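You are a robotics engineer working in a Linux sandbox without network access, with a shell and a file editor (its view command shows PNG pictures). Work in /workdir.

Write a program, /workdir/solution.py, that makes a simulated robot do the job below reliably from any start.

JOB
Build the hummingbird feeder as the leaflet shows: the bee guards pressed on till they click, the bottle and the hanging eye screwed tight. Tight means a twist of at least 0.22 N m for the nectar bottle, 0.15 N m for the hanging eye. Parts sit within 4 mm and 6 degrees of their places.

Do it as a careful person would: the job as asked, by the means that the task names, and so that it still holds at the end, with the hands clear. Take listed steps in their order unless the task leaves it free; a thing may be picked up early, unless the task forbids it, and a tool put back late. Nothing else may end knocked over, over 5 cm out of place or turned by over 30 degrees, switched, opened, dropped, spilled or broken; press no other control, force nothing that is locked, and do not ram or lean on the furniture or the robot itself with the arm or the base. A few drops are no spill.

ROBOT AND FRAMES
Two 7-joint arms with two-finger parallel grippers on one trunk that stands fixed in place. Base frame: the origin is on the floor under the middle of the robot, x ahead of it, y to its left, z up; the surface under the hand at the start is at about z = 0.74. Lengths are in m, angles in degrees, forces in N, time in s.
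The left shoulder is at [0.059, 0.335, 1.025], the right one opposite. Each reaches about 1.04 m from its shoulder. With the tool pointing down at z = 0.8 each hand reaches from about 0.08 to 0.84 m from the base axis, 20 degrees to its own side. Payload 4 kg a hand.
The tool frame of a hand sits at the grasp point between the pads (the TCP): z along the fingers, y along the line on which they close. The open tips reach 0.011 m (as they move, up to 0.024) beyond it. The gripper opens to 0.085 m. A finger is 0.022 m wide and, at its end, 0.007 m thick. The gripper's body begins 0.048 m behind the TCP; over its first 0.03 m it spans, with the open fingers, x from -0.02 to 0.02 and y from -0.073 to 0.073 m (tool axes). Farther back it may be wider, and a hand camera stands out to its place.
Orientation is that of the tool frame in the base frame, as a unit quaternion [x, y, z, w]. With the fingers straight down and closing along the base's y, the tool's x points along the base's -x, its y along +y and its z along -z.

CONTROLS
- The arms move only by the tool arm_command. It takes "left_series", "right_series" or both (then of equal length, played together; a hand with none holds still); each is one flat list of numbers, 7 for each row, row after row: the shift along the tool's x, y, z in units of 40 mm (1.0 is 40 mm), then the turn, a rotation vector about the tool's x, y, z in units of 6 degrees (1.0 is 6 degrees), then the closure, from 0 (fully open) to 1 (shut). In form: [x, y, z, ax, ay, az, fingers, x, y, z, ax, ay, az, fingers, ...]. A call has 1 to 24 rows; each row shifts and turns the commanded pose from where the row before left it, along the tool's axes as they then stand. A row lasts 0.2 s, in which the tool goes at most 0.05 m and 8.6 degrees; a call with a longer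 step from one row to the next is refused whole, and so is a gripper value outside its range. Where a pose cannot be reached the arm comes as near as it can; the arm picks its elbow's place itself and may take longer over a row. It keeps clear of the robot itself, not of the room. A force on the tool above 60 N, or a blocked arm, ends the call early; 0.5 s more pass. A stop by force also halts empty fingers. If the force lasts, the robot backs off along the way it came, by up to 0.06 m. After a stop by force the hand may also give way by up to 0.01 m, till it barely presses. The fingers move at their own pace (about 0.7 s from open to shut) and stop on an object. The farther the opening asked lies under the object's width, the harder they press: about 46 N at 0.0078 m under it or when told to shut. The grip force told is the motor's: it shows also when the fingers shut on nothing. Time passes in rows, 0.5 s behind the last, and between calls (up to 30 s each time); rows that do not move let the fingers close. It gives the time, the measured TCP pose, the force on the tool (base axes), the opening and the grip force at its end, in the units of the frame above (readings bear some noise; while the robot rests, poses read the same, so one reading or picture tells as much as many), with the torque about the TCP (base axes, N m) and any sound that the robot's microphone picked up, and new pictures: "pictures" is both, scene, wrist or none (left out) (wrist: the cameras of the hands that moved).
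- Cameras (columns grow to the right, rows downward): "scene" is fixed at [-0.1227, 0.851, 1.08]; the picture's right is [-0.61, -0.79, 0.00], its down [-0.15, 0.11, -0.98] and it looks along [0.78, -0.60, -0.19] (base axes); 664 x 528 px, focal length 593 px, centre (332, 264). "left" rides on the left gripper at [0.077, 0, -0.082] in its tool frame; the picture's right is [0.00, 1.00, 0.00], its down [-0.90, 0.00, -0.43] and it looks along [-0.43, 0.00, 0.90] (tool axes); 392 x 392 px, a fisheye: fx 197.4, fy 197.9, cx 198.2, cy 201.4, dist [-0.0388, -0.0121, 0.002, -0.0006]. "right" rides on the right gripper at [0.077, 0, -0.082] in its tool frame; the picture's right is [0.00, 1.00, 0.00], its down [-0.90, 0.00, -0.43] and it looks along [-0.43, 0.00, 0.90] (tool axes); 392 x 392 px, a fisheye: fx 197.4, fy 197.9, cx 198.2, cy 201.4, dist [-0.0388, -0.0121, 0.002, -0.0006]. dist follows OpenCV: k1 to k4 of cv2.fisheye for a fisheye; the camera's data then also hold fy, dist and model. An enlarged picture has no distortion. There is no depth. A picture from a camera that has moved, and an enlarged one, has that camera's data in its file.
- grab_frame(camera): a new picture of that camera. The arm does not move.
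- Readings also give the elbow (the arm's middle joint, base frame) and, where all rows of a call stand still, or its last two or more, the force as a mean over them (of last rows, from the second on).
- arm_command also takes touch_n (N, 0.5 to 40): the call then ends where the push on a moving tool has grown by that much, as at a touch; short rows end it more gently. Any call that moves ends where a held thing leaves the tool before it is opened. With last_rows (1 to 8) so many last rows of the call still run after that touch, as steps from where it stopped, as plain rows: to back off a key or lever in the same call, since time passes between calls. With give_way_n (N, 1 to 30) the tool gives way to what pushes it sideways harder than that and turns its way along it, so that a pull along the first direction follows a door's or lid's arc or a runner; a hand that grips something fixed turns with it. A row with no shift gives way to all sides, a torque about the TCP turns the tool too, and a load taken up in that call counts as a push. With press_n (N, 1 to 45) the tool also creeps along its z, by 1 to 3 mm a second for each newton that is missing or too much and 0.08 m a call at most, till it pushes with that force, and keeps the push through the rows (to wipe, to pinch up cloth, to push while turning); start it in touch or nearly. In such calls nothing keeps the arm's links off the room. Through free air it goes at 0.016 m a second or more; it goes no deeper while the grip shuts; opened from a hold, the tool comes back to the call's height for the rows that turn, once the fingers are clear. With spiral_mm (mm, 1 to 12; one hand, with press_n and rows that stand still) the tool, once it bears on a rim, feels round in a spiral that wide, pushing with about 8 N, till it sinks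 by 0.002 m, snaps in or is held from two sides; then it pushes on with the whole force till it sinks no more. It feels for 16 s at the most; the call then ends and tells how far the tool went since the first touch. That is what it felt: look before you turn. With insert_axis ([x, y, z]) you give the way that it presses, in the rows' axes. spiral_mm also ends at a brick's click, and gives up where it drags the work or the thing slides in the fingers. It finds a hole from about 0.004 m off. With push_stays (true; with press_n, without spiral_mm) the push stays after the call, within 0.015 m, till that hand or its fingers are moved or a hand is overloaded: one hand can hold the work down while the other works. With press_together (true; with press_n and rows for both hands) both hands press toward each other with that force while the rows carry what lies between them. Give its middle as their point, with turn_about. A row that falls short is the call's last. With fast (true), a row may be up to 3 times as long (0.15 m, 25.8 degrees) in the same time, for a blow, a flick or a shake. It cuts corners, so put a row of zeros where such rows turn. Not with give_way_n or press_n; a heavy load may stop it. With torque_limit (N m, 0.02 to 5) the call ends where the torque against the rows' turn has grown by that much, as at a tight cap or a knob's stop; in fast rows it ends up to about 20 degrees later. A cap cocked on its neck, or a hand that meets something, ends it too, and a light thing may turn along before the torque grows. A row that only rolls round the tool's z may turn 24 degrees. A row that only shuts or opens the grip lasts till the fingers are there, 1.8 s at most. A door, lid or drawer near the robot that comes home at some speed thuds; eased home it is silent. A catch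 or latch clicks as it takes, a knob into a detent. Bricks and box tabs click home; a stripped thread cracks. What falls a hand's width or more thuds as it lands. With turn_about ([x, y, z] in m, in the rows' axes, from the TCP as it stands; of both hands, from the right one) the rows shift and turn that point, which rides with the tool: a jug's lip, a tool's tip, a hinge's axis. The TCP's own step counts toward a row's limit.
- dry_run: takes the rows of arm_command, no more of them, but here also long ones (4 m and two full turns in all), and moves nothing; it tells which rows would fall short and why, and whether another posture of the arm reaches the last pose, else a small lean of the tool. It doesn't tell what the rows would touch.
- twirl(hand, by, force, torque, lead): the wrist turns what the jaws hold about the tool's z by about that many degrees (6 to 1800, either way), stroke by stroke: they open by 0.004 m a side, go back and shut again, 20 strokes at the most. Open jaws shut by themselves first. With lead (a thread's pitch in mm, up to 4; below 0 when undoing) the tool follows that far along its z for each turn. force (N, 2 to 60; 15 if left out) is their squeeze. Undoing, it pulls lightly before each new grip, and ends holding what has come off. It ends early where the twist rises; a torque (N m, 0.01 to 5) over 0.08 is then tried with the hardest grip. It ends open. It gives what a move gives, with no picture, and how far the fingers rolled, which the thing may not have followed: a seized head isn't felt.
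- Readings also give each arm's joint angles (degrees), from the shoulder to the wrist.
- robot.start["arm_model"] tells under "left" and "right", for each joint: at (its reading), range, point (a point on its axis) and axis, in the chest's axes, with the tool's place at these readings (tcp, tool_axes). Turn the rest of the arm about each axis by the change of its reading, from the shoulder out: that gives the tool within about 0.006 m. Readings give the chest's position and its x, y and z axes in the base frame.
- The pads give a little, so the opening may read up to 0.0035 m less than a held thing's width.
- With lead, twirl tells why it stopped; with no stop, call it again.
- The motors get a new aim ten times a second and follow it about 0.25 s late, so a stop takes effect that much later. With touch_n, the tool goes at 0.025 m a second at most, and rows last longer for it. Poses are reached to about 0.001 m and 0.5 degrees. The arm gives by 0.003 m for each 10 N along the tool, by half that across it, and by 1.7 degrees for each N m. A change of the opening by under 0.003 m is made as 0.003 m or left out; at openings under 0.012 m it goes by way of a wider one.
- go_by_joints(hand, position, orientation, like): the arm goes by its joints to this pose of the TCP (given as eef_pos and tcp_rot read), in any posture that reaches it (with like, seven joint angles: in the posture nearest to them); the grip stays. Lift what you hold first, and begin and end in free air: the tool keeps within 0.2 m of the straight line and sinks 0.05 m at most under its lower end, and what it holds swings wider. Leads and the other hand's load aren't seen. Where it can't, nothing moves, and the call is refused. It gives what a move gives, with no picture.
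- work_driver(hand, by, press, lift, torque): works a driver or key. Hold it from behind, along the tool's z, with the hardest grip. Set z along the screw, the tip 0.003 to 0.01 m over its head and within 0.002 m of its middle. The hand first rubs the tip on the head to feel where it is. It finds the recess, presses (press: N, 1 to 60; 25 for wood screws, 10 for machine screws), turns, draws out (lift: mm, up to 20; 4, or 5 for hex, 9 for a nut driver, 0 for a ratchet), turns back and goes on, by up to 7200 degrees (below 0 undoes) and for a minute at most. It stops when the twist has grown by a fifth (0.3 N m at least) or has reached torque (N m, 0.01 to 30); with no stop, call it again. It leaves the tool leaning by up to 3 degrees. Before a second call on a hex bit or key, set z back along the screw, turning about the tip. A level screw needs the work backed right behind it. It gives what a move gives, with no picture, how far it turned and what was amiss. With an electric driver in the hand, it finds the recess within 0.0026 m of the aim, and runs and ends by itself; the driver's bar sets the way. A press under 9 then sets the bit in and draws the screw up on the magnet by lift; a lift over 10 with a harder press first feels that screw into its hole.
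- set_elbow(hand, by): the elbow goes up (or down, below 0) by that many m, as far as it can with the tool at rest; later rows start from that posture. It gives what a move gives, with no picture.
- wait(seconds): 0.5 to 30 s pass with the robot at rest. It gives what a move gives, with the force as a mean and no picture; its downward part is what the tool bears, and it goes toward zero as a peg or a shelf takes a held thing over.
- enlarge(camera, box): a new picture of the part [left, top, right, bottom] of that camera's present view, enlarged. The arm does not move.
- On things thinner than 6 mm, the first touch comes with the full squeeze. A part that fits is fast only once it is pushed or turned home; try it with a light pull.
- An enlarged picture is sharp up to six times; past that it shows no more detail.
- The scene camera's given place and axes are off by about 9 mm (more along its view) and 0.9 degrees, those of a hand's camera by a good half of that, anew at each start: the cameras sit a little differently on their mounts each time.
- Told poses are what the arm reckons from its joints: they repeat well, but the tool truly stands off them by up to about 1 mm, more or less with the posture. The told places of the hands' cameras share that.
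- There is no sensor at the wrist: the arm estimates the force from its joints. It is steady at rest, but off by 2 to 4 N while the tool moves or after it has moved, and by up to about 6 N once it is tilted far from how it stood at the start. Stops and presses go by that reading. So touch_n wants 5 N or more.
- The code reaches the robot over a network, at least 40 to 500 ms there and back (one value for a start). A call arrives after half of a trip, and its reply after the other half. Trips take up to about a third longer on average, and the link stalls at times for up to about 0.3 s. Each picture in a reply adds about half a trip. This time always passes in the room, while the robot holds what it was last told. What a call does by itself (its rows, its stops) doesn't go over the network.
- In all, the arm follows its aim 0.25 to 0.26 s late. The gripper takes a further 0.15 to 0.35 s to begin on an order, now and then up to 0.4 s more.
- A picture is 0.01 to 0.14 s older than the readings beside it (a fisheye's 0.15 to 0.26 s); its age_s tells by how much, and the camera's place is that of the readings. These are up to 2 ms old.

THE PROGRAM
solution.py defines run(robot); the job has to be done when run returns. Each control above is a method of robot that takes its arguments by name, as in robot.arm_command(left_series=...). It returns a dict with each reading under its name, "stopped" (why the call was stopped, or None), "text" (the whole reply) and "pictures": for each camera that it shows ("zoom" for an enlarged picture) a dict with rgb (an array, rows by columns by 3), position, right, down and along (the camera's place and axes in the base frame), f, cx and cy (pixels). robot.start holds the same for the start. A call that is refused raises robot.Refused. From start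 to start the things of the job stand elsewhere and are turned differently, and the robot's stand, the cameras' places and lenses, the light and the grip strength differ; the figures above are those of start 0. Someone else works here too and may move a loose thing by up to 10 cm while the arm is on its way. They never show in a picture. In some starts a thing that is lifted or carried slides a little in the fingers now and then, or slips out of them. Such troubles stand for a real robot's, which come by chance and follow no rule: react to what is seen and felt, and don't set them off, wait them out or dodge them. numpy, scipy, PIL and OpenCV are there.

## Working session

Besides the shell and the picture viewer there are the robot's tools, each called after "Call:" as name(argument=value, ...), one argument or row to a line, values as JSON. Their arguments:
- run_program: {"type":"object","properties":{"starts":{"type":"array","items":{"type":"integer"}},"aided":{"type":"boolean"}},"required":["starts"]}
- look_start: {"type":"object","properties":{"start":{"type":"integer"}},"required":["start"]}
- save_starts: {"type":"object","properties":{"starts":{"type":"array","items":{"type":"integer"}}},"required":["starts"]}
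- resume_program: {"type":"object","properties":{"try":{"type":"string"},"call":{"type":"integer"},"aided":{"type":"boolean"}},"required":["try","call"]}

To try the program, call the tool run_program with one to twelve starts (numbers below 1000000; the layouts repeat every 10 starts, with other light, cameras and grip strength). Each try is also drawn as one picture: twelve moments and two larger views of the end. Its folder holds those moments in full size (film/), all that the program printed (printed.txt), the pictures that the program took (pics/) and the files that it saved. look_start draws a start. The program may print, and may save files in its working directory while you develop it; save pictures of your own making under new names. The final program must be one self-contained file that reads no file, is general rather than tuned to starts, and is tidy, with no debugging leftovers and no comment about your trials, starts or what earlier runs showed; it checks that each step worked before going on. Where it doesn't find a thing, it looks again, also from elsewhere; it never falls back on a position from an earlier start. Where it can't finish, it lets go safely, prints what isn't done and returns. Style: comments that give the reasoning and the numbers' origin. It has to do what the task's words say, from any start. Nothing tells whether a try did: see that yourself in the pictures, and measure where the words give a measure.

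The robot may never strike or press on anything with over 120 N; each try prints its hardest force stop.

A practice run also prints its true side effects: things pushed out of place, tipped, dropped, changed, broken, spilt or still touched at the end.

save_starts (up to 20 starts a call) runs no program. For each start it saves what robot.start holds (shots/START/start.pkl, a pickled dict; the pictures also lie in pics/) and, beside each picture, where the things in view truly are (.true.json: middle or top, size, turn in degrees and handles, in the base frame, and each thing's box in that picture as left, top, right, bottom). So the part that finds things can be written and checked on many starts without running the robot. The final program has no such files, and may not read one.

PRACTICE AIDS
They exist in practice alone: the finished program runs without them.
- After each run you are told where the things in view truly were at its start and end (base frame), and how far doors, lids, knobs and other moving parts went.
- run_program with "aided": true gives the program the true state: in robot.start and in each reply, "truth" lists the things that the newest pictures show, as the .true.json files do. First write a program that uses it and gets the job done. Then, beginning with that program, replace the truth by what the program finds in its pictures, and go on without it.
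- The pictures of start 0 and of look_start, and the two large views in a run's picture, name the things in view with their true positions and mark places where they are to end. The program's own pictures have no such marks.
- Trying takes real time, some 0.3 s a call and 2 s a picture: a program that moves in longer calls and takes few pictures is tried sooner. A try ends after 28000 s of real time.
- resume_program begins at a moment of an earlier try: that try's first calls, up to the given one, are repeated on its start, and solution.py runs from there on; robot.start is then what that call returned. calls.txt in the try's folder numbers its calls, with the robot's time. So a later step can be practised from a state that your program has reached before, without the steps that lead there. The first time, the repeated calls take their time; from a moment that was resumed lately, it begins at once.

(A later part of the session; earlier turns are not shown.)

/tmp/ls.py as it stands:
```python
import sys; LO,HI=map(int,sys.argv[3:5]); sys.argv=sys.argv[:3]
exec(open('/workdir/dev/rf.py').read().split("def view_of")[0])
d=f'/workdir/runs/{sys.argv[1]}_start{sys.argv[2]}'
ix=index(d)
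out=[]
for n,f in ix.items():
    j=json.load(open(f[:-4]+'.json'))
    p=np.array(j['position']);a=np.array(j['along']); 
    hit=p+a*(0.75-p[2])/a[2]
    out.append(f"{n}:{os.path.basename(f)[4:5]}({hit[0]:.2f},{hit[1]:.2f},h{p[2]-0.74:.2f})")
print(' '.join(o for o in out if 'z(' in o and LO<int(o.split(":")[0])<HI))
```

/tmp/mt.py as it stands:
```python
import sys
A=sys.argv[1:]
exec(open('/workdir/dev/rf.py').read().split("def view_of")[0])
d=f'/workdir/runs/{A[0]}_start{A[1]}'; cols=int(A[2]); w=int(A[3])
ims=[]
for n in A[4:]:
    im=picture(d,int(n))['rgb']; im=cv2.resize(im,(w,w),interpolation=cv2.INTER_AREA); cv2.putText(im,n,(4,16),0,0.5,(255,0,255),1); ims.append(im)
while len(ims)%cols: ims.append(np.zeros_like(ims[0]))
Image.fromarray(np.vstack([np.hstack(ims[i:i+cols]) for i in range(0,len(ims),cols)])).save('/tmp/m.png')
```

```bash
cd /workdir; python3 - <<'E'
from PIL import Image, ImageDraw
import glob
rows=[]
for s,names in ((220,['620','621','622']),(222,['763','764','765']),(228,['688','689','690'])):
    rows.append([(s,n,Image.open(f'runs/043_start{s}/pics/{n}_zoom.png').convert('RGB').resize((400,400))) for n in names])
M=Image.new('RGB',(1200,1200))
for i,r in enumerate(rows):
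    for j,(s,n,im) in enumerate(r):
        ImageDraw.Draw(im).text((4,4),f'{s}:{n}',fill=(255,0,255)); M.paste(im,(400*j,400*i))
M.save('/tmp/m.png')
E
python3 /tmp/ls.py 043 222 380 520; echo; python3 /tmp/ls.py 043 228 250 420; echo; python3 /tmp/ls.py 043 220 60 160
```

```text
381:z(0.71,0.22,h0.20) 399:z(0.62,0.46,h0.25) 406:z(0.76,0.34,h0.26) 407:z(0.76,0.34,h0.26) 436:z(0.69,0.29,h0.23) 438:z(0.71,0.29,h0.23) 440:z(0.72,0.28,h0.23) 446:z(0.68,0.26,h0.23) 465:z(0.66,0.27,h0.27) 466:z(0.66,0.27,h0.27) 472:z(0.76,-0.25,h0.20) 477:z(0.73,0.23,h0.33) 478:z(0.73,0.23,h0.33) 479:z(0.73,0.23,h0.33) 487:z(0.76,0.20,h0.33) 488:z(0.76,0.20,h0.33) 494:z(0.64,-0.27,h0.17) 514:z(0.63,-0.08,h0.19)

254:z(0.72,0.14,h0.20) 258:z(0.49,-0.24,h0.20) 265:z(0.73,0.19,h0.20) 266:z(0.73,0.19,h0.20) 281:z(0.57,-0.34,h0.20) 288:z(0.71,0.23,h0.20) 289:z(0.71,0.23,h0.20) 302:z(0.66,-0.29,h0.20) 308:z(0.66,0.20,h0.21) 309:z(0.66,0.20,h0.21) 310:z(0.66,0.20,h0.21) 324:z(0.74,-0.28,h0.20) 331:z(0.67,0.14,h0.20) 332:z(0.67,0.14,h0.20) 342:z(0.68,0.14,h0.20) 343:z(0.68,0.14,h0.20) 360:z(0.84,-0.33,h0.20) 374:z(0.63,-0.02,h0.20) 380:z(0.72,0.15,h0.20) 381:z(0.72,0.15,h0.20)

89:z(0.72,0.26,h0.25) 90:z(0.72,0.26,h0.25) 91:z(0.72,0.26,h0.25) 104:z(0.54,0.29,h0.17) 114:z(0.67,0.24,h0.17) 115:z(0.67,0.24,h0.17) 123:z(0.68,0.26,h0.20) 124:z(0.68,0.26,h0.20) 132:z(0.69,0.26,h0.19) 133:z(0.69,0.26,h0.19) 137:z(0.75,-0.05,h0.20) 143:z(0.67,0.24,h0.20) 144:z(0.67,0.24,h0.20) 152:z(0.69,0.25,h0.21) 153:z(0.69,0.25,h0.21) 157:z(0.61,-0.01,h0.20)
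```

View /tmp/m.png

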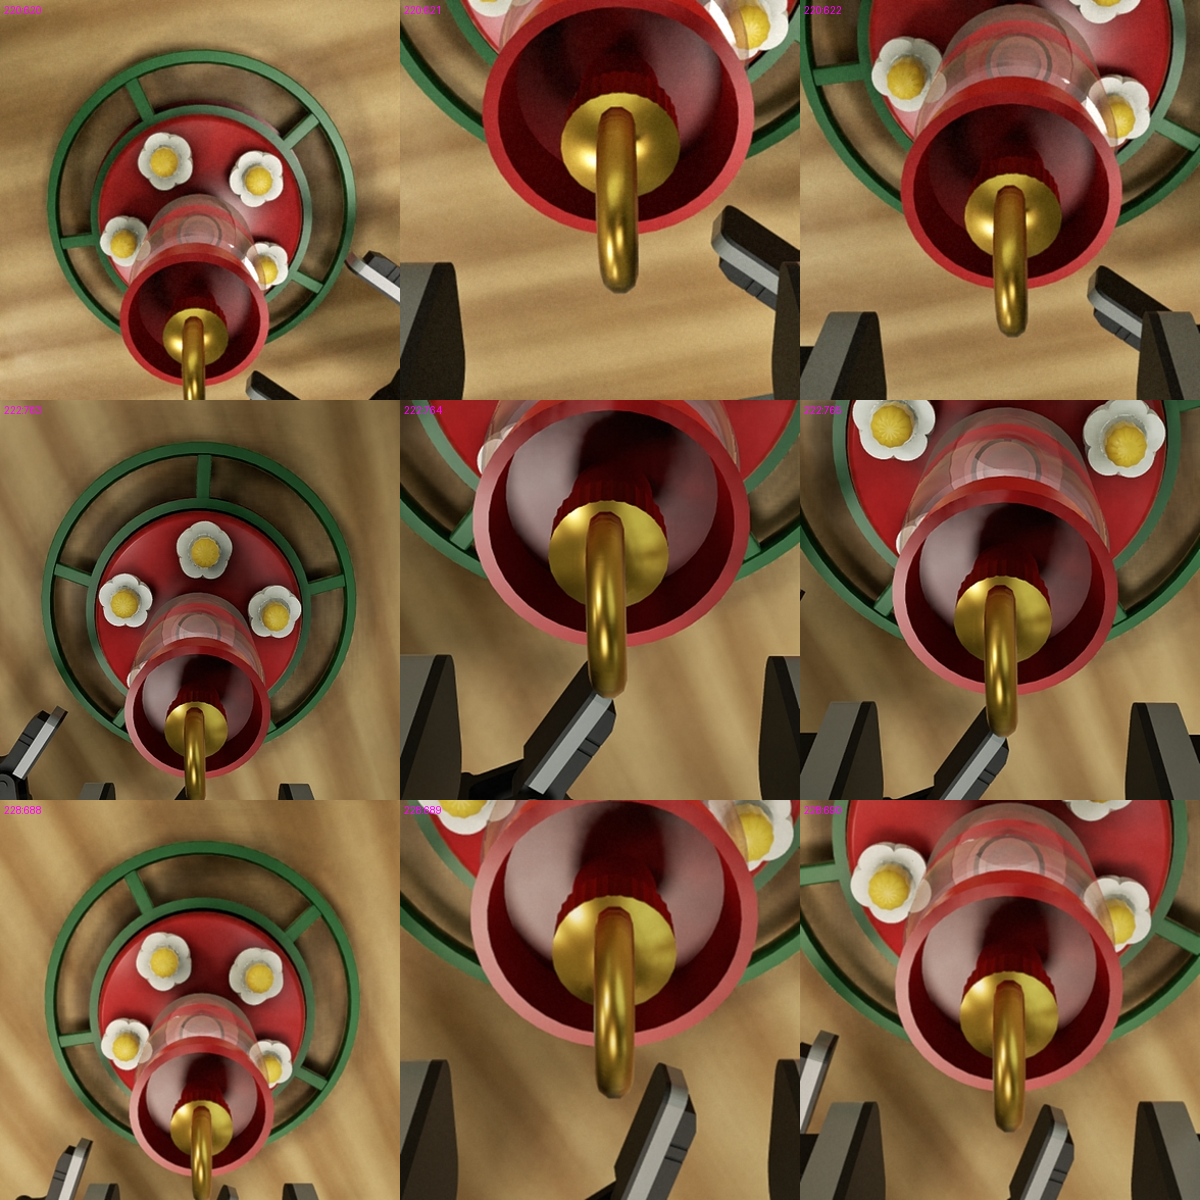

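```bash
cd /workdir; python3 /tmp/ls.py 043 228 380 520; python3 /tmp/mt.py 043 222 3 400 406 436 446 && cp /tmp/m.png /tmp/a.png; python3 /tmp/mt.py 043 220 3 400 123 132 152 && cp /tmp/m.png /tmp/c.png; N=$(python3 /tmp/ls.py 043 228 385 470 | tr ' ' '\n' | grep -E "z\(0\.(6[5-9]|7[0-5]),0\.(1[3-9]|2[0-3])" | cut -d: -f1 | head -6 | tr '\n' ' '); echo $N; python3 /tmp/mt.py 043 228 3 400 $N && cp /tmp/m.png /tmp/b.png; python3 - <<'E'
from PIL import Image
import numpy as np
Image.fromarray(np.vstack([np.array(Image.open(f'/tmp/{n}.png').convert('RGB')) for n in 'abc'])).save('/tmp/m.png')
E
```

```text
381:z(0.72,0.15,h0.20) 420:z(0.68,0.31,h0.30) 421:z(0.68,0.31,h0.30) 426:z(0.62,0.47,h0.25) 429:z(0.63,0.46,h0.25) 436:z(0.62,0.12,h0.26) 437:z(0.62,0.12,h0.26) 461:z(0.68,0.21,h0.23) 463:z(0.70,0.21,h0.23) 465:z(0.71,0.20,h0.23) 471:z(0.66,0.18,h0.23) 491:z(0.64,0.18,h0.27) 492:z(0.64,0.18,h0.27) 498:z(0.58,-0.20,h0.20) 504:z(0.69,0.18,h0.33) 505:z(0.69,0.18,h0.33) 506:z(0.69,0.18,h0.33) 514:z(0.70,0.14,h0.33) 515:z(0.70,0.14,h0.33)
461 463 465
```

View /tmp/m.png

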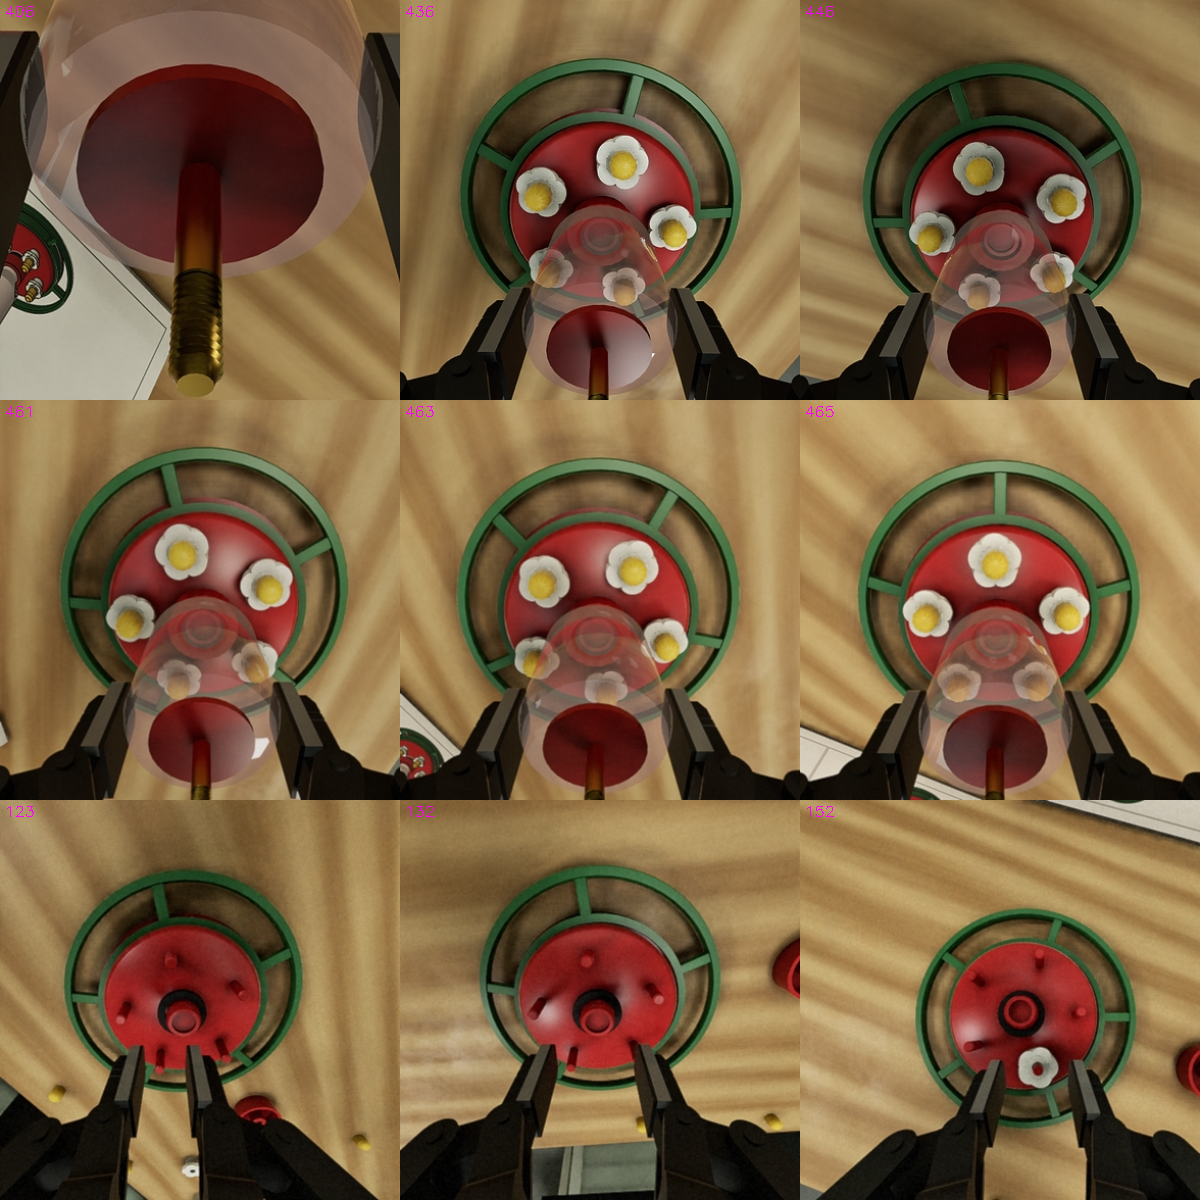

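```bash
cd /workdir; for s in 220 221 222 223 224 225 226 227 228 229; do echo "== $s: $(tr '\n' '|' < runs/043_start$s/printed.txt | cut -c1-260)"; grep -ciE "left the tool|thud|crack" runs/043_start$s/calls.txt; cmp -s solution.py runs/043_start$s/solution.py || echo DIFFERENT; done; grep -n "does not go on" -B22 solution.py | sed -n 1,90p; python3 /tmp/ls.py 043 222 488 720
```

```text
== 220: The feeder is built.|
0
== 221: The feeder is built.|
0
== 222: hanging eye: it does not go on|The feeder is built.|
0
== 223: hanging eye: stopped in row 20 (right hand): the held thing left the tool; the commanded pose is now the measured one|The feeder is built.|
0
== 224: The feeder is built.|
0
== 225: nectar bottle: stopped in row 6 (left hand): the held thing left the tool; the commanded pose is now the measured one|The feeder is built.|
0
== 226: The feeder is built.|
0
== 227: The feeder is built.|
0
== 228: nectar bottle: the left hand fell short|The feeder is built.|
0
== 229: The feeder is built.|
0
2146-        def at(height):
2147-            return goal.p * FLAT + UP * (TABLE + height * MM)
2148-
2149-        arm.glide(*(Pose(at(height), goal.R) @ arm.hold.inverse() for height in (fitting.clear, fitting.top + 5)),
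2150-                  step=0.02)
2151-        # A joint that reverses sticks briefly and throws the hand off by up to 1 mm, so it is set right on the way.
2152-        for height in (fitting.top + 3, fitting.top + 1.5):
2153-            arm.glide(arm.goal + (at(height) - arm.pose(arm.hold.p)))
2154-        end = arm.goal + -UP * (arm.pose(arm.hold.p) - at(fitting.entered - 10))[2]
2155-        return arm.feel(end, 0.01, fitting.pace * MM)
2156-
2157-    def put_on(self, kind):
2158-        """Fetches a part and sets it on its seat. The left hand still holds it."""
2159-        grasp = self.fetch(kind)
2160-        arm, part = grasp.arm, grasp.part
2161-        for nudge in self.NUDGES:
2162-            goal = self.line_up(grasp) + aim(arm.goal.yaw) @ [*nudge, 0] * MM
2163-            self.link.sounds = ''
2164-            if self.insert(arm, goal, kind.fitting):
2165-                part.seat, part.pose = grasp.seat, self.base.pose @ grasp.seat
2166-                return part
2167-            arm.glide(arm.goal + UP * 0.01)
2168:        raise Trouble('it does not go on')
494:z(0.64,-0.27,h0.17) 514:z(0.63,-0.08,h0.19) 527:z(0.62,0.10,h0.18) 533:z(0.78,0.20,h0.31) 534:z(0.78,0.20,h0.31) 535:z(0.78,0.20,h0.31) 544:z(0.78,0.21,h0.31) 545:z(0.78,0.21,h0.31) 546:z(0.78,0.21,h0.31) 555:z(0.78,0.21,h0.31) 556:z(0.78,0.21,h0.31) 557:z(0.78,0.21,h0.31) 566:z(0.78,0.20,h0.31) 567:z(0.78,0.20,h0.31) 568:z(0.78,0.20,h0.31) 577:z(0.78,0.20,h0.31) 578:z(0.78,0.20,h0.31) 579:z(0.78,0.21,h0.31) 588:z(0.78,0.20,h0.31) 589:z(0.78,0.20,h0.31) 590:z(0.78,0.20,h0.31) 606:z(0.71,0.26,h0.33) 607:z(0.71,0.26,h0.33) 612:z(0.62,0.46,h0.18) 618:z(0.77,0.19,h0.31) 619:z(0.77,0.19,h0.31) 620:z(0.77,0.19,h0.31) 662:z(0.66,0.25,h0.29) 664:z(0.66,0.28,h0.29) 666:z(0.68,0.30,h0.29) 668:z(0.71,0.31,h0.29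) 673:z(0.72,0.20,h0.29) 706:z(0.69,0.19,h0.33) 707:z(0.69,0.19,h0.33) 708:z(0.69,0.19,h0.33)
```

```bash
cd /workdir; python3 /tmp/mt.py 043 222 4 330 514 527 533 534 535 588 589 590 612 618 619 620; sed -n 2040,2146p solution.py
```

```text
        for part in parts:
            if self.room.off_feeder(part.points) < 0.03:
                self.set_aside(part.middle)
                raise Trouble('the feeder was in the way')
        if not self.relocate(self.plan.blockers(parts), self.plan.clearance):
            raise Trouble('a part that is in the way cannot be moved')

    def rescue(self):
        """Gets missing parts that have fallen on the feeder, into its ring or on other parts back on the bare table."""
        for kind, place in product(KINDS, (self.base.middle, self.mishap)):
            part = self.stray(kind, place) if kind is not RING_KIND and self.room.misses(kind) else None
            if part is None:
                continue
            # Moving the feeder helps where its rim is in the way. Every third time, the fingers are not tried first.
            point = part.middle
            at_rim = (kind is not BOTTLE_KIND and apart(point, self.base.pose.p) > DECK_RADIUS - 0.005
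                      and self.room.off_feeder(point) < 0.08)
            plucked = (self.plan.doubt % 3 or not at_rim) and self.pluck(part)
            if at_rim and not plucked:
                self.set_aside(point)
            if (at_rim or plucked) and self.room.misses(kind):
                raise Trouble(f'the {kind.name} that fell is still missing')

    def set_aside(self, point):
        """Lifts the feeder off what lies at that point, in its ring or against it."""
        arm = self.left
        self.hold_feeder(arm, BOTTLE_KIND if self.room.mounted(BOTTLE_KIND) else BASE_KIND)
        shift = self.plan.refuge(arm.goal, point)
        if self.plan.home is None:
            self.plan.home = self.base.pose.p
        arm.glide(arm.goal + UP * LIFT, arm.goal + UP * LIFT + shift, step=0.008)
        self.room.move_base(self.base.pose + shift)
        arm.feel(arm.goal + -UP * (LIFT + 0.004), 0.007, 0.003)
        self.let_go(arm)
        self.overlook(point)

    def make_room(self):
        """Clears the table where the feeder stands and where it is to stand, as far out as its ring."""
        for _ in range(8):
            parts = self.plan.intruders()
            if not parts:
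                return
            if not self.relocate(parts, self.plan.relocation):
                self.dislodge(parts)

    def draw_near(self, limit):
        """Slides the feeder to within that distance of the left shoulder, where the upright hand reaches over it."""
        arm = self.left
        if apart(self.base.pose.p, arm.shoulder) < limit and self.plan.home is None:
            return
        self.make_room()
        self.travel(arm, self.plan.vantage(arm, self.base.middle, 0.22))
        self.track(arm)
        self.hold_feeder(arm, BOTTLE_KIND if self.room.mounted(BOTTLE_KIND) else BASE_KIND)
        shift = self.plan.berth(limit - 0.008) - self.base.pose.p
        arm.glide(arm.goal + shift, step=0.008)
        self.room.move_base(self.base.pose + shift)
        self.plan.home = None
        self.let_go(arm)
        self.track(arm)

    def hold_feeder(self, arm, kind):
        grasp = self.plan.anchor(arm, kind)
        if grasp is None:
            raise Trouble(f'the {arm.name} hand cannot get hold of the feeder')
        self.close(grasp, withdrawn(grasp.tool, kind))

    def line_up(self, grasp):
        """Holds the part just short of its seat, measures both from that one place and gives the seat's pose."""
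        arm, kind = grasp.arm, grasp.part.kind
        fitting = kind.fitting
        for _ in range(3):
            goal = self.base.pose @ grasp.seat
            tool = goal @ arm.hold.inverse() + UP * (fitting.clear - fitting.seat) * MM
            start = tool + -level(tool.yaw) * fitting.short * MM
            self.travel(arm, start)
            self.track(arm)
            if (self.base.pose @ grasp.seat).near(goal, 0.008, 8):
                break
            if kind is RING_KIND and self.plan.intruders():
                raise Trouble('the feeder has been moved up to other parts')
            self.plan.onto_feeder(grasp, self.plan.crowding(grasp.part))
        else:
            raise Trouble('the feeder does not stay in its place')
        if not arm.goal.near(start, 0.01, 10):
            self.go(arm, start)
        held, guess = arm.pose @ arm.hold, Pose(self.base.pose(grasp.seat.p * FLAT), self.base.pose.R)
        shape = kind.face(held)
        view = arm.look(held(shape.middle), shape.radius + 0.008)
        # The wide ring may droop in the fingers; the other parts keep the height and lean at which they were taken.
        spread = [0.005, 0.005, 0.003, 3, 3, 3] if kind is RING_KIND else None
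        found = fit(view, shape, held, 0.003 if kind is EYE_KIND else 0.006, spread=spread)
        # In the shade of the fingers, the eye and the bottle's cap show only about half of their outline.
        if found.support < (0.25 if kind in THREADS else 0.35) or not arm.holds(grasp.grip):
            raise Trouble('it has slid in the fingers')
        arm.hold = arm.pose.inverse() @ found.pose
        view = arm.look(guess(fitting.spigot.middle), 0.06 if kind is RING_KIND else 0.025)
        view.hide(kind.shape, found.pose)
        spigot = fit(view, fitting.spigot, guess, 0.005 if fitting.spigot in (NECK, STUD) else 0.0035)
        pose = spigot.pose if spigot.support > 0.35 else guess
        if fitting.spigot is NECK:
            self.room.shift_in_ring(pose)
        return pose @ Pose(grasp.seat.p * UP, grasp.seat.R)

    def insert(self, arm, goal, fitting):
        """Lowers the part onto that seat, and tells whether it went on."""
        def at(height):
```

View /tmp/m.png

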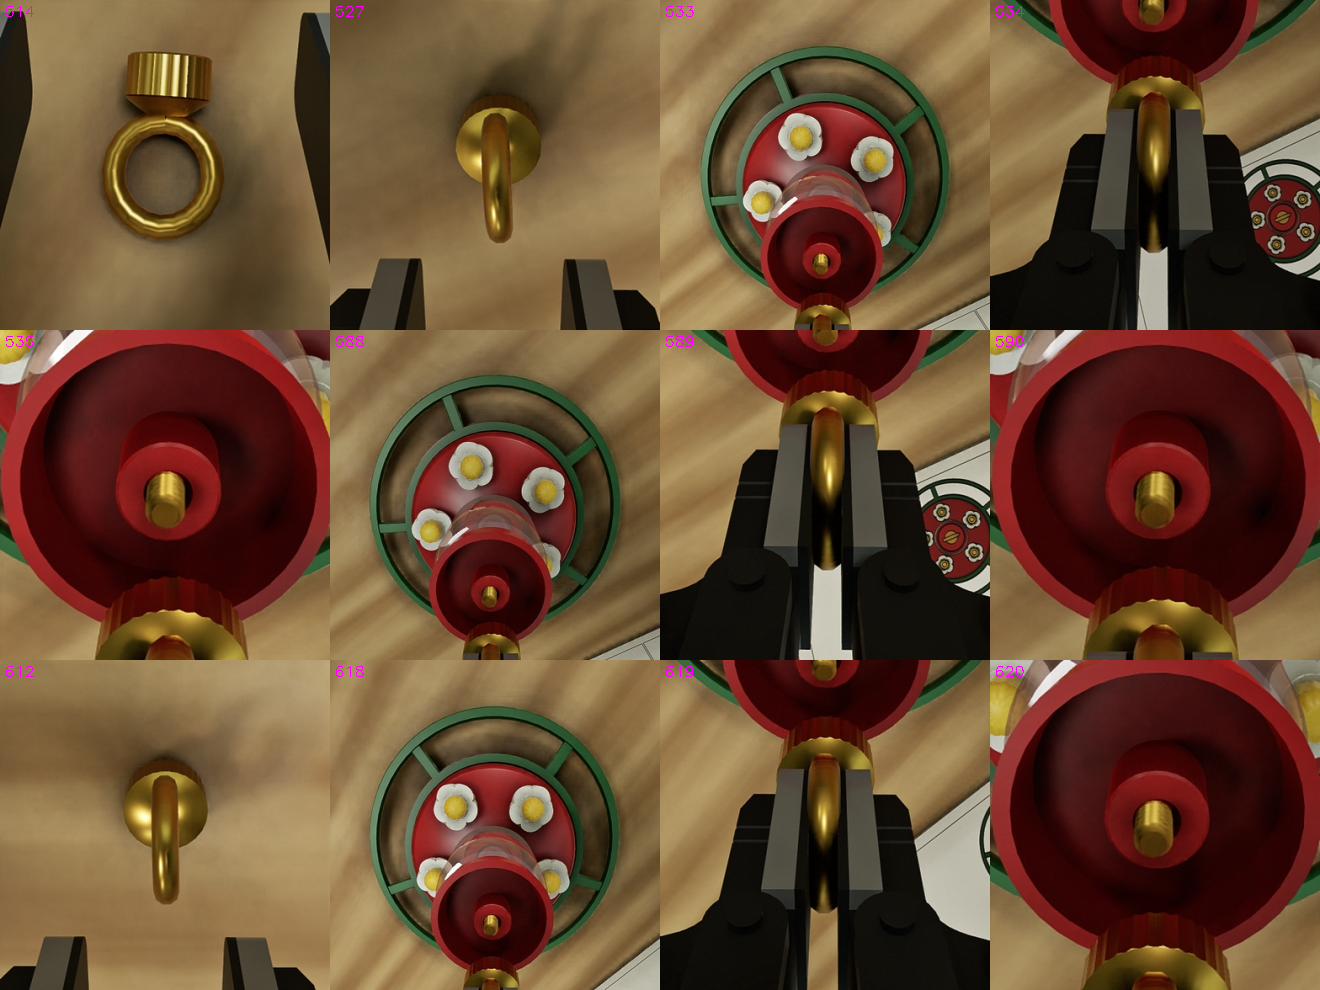

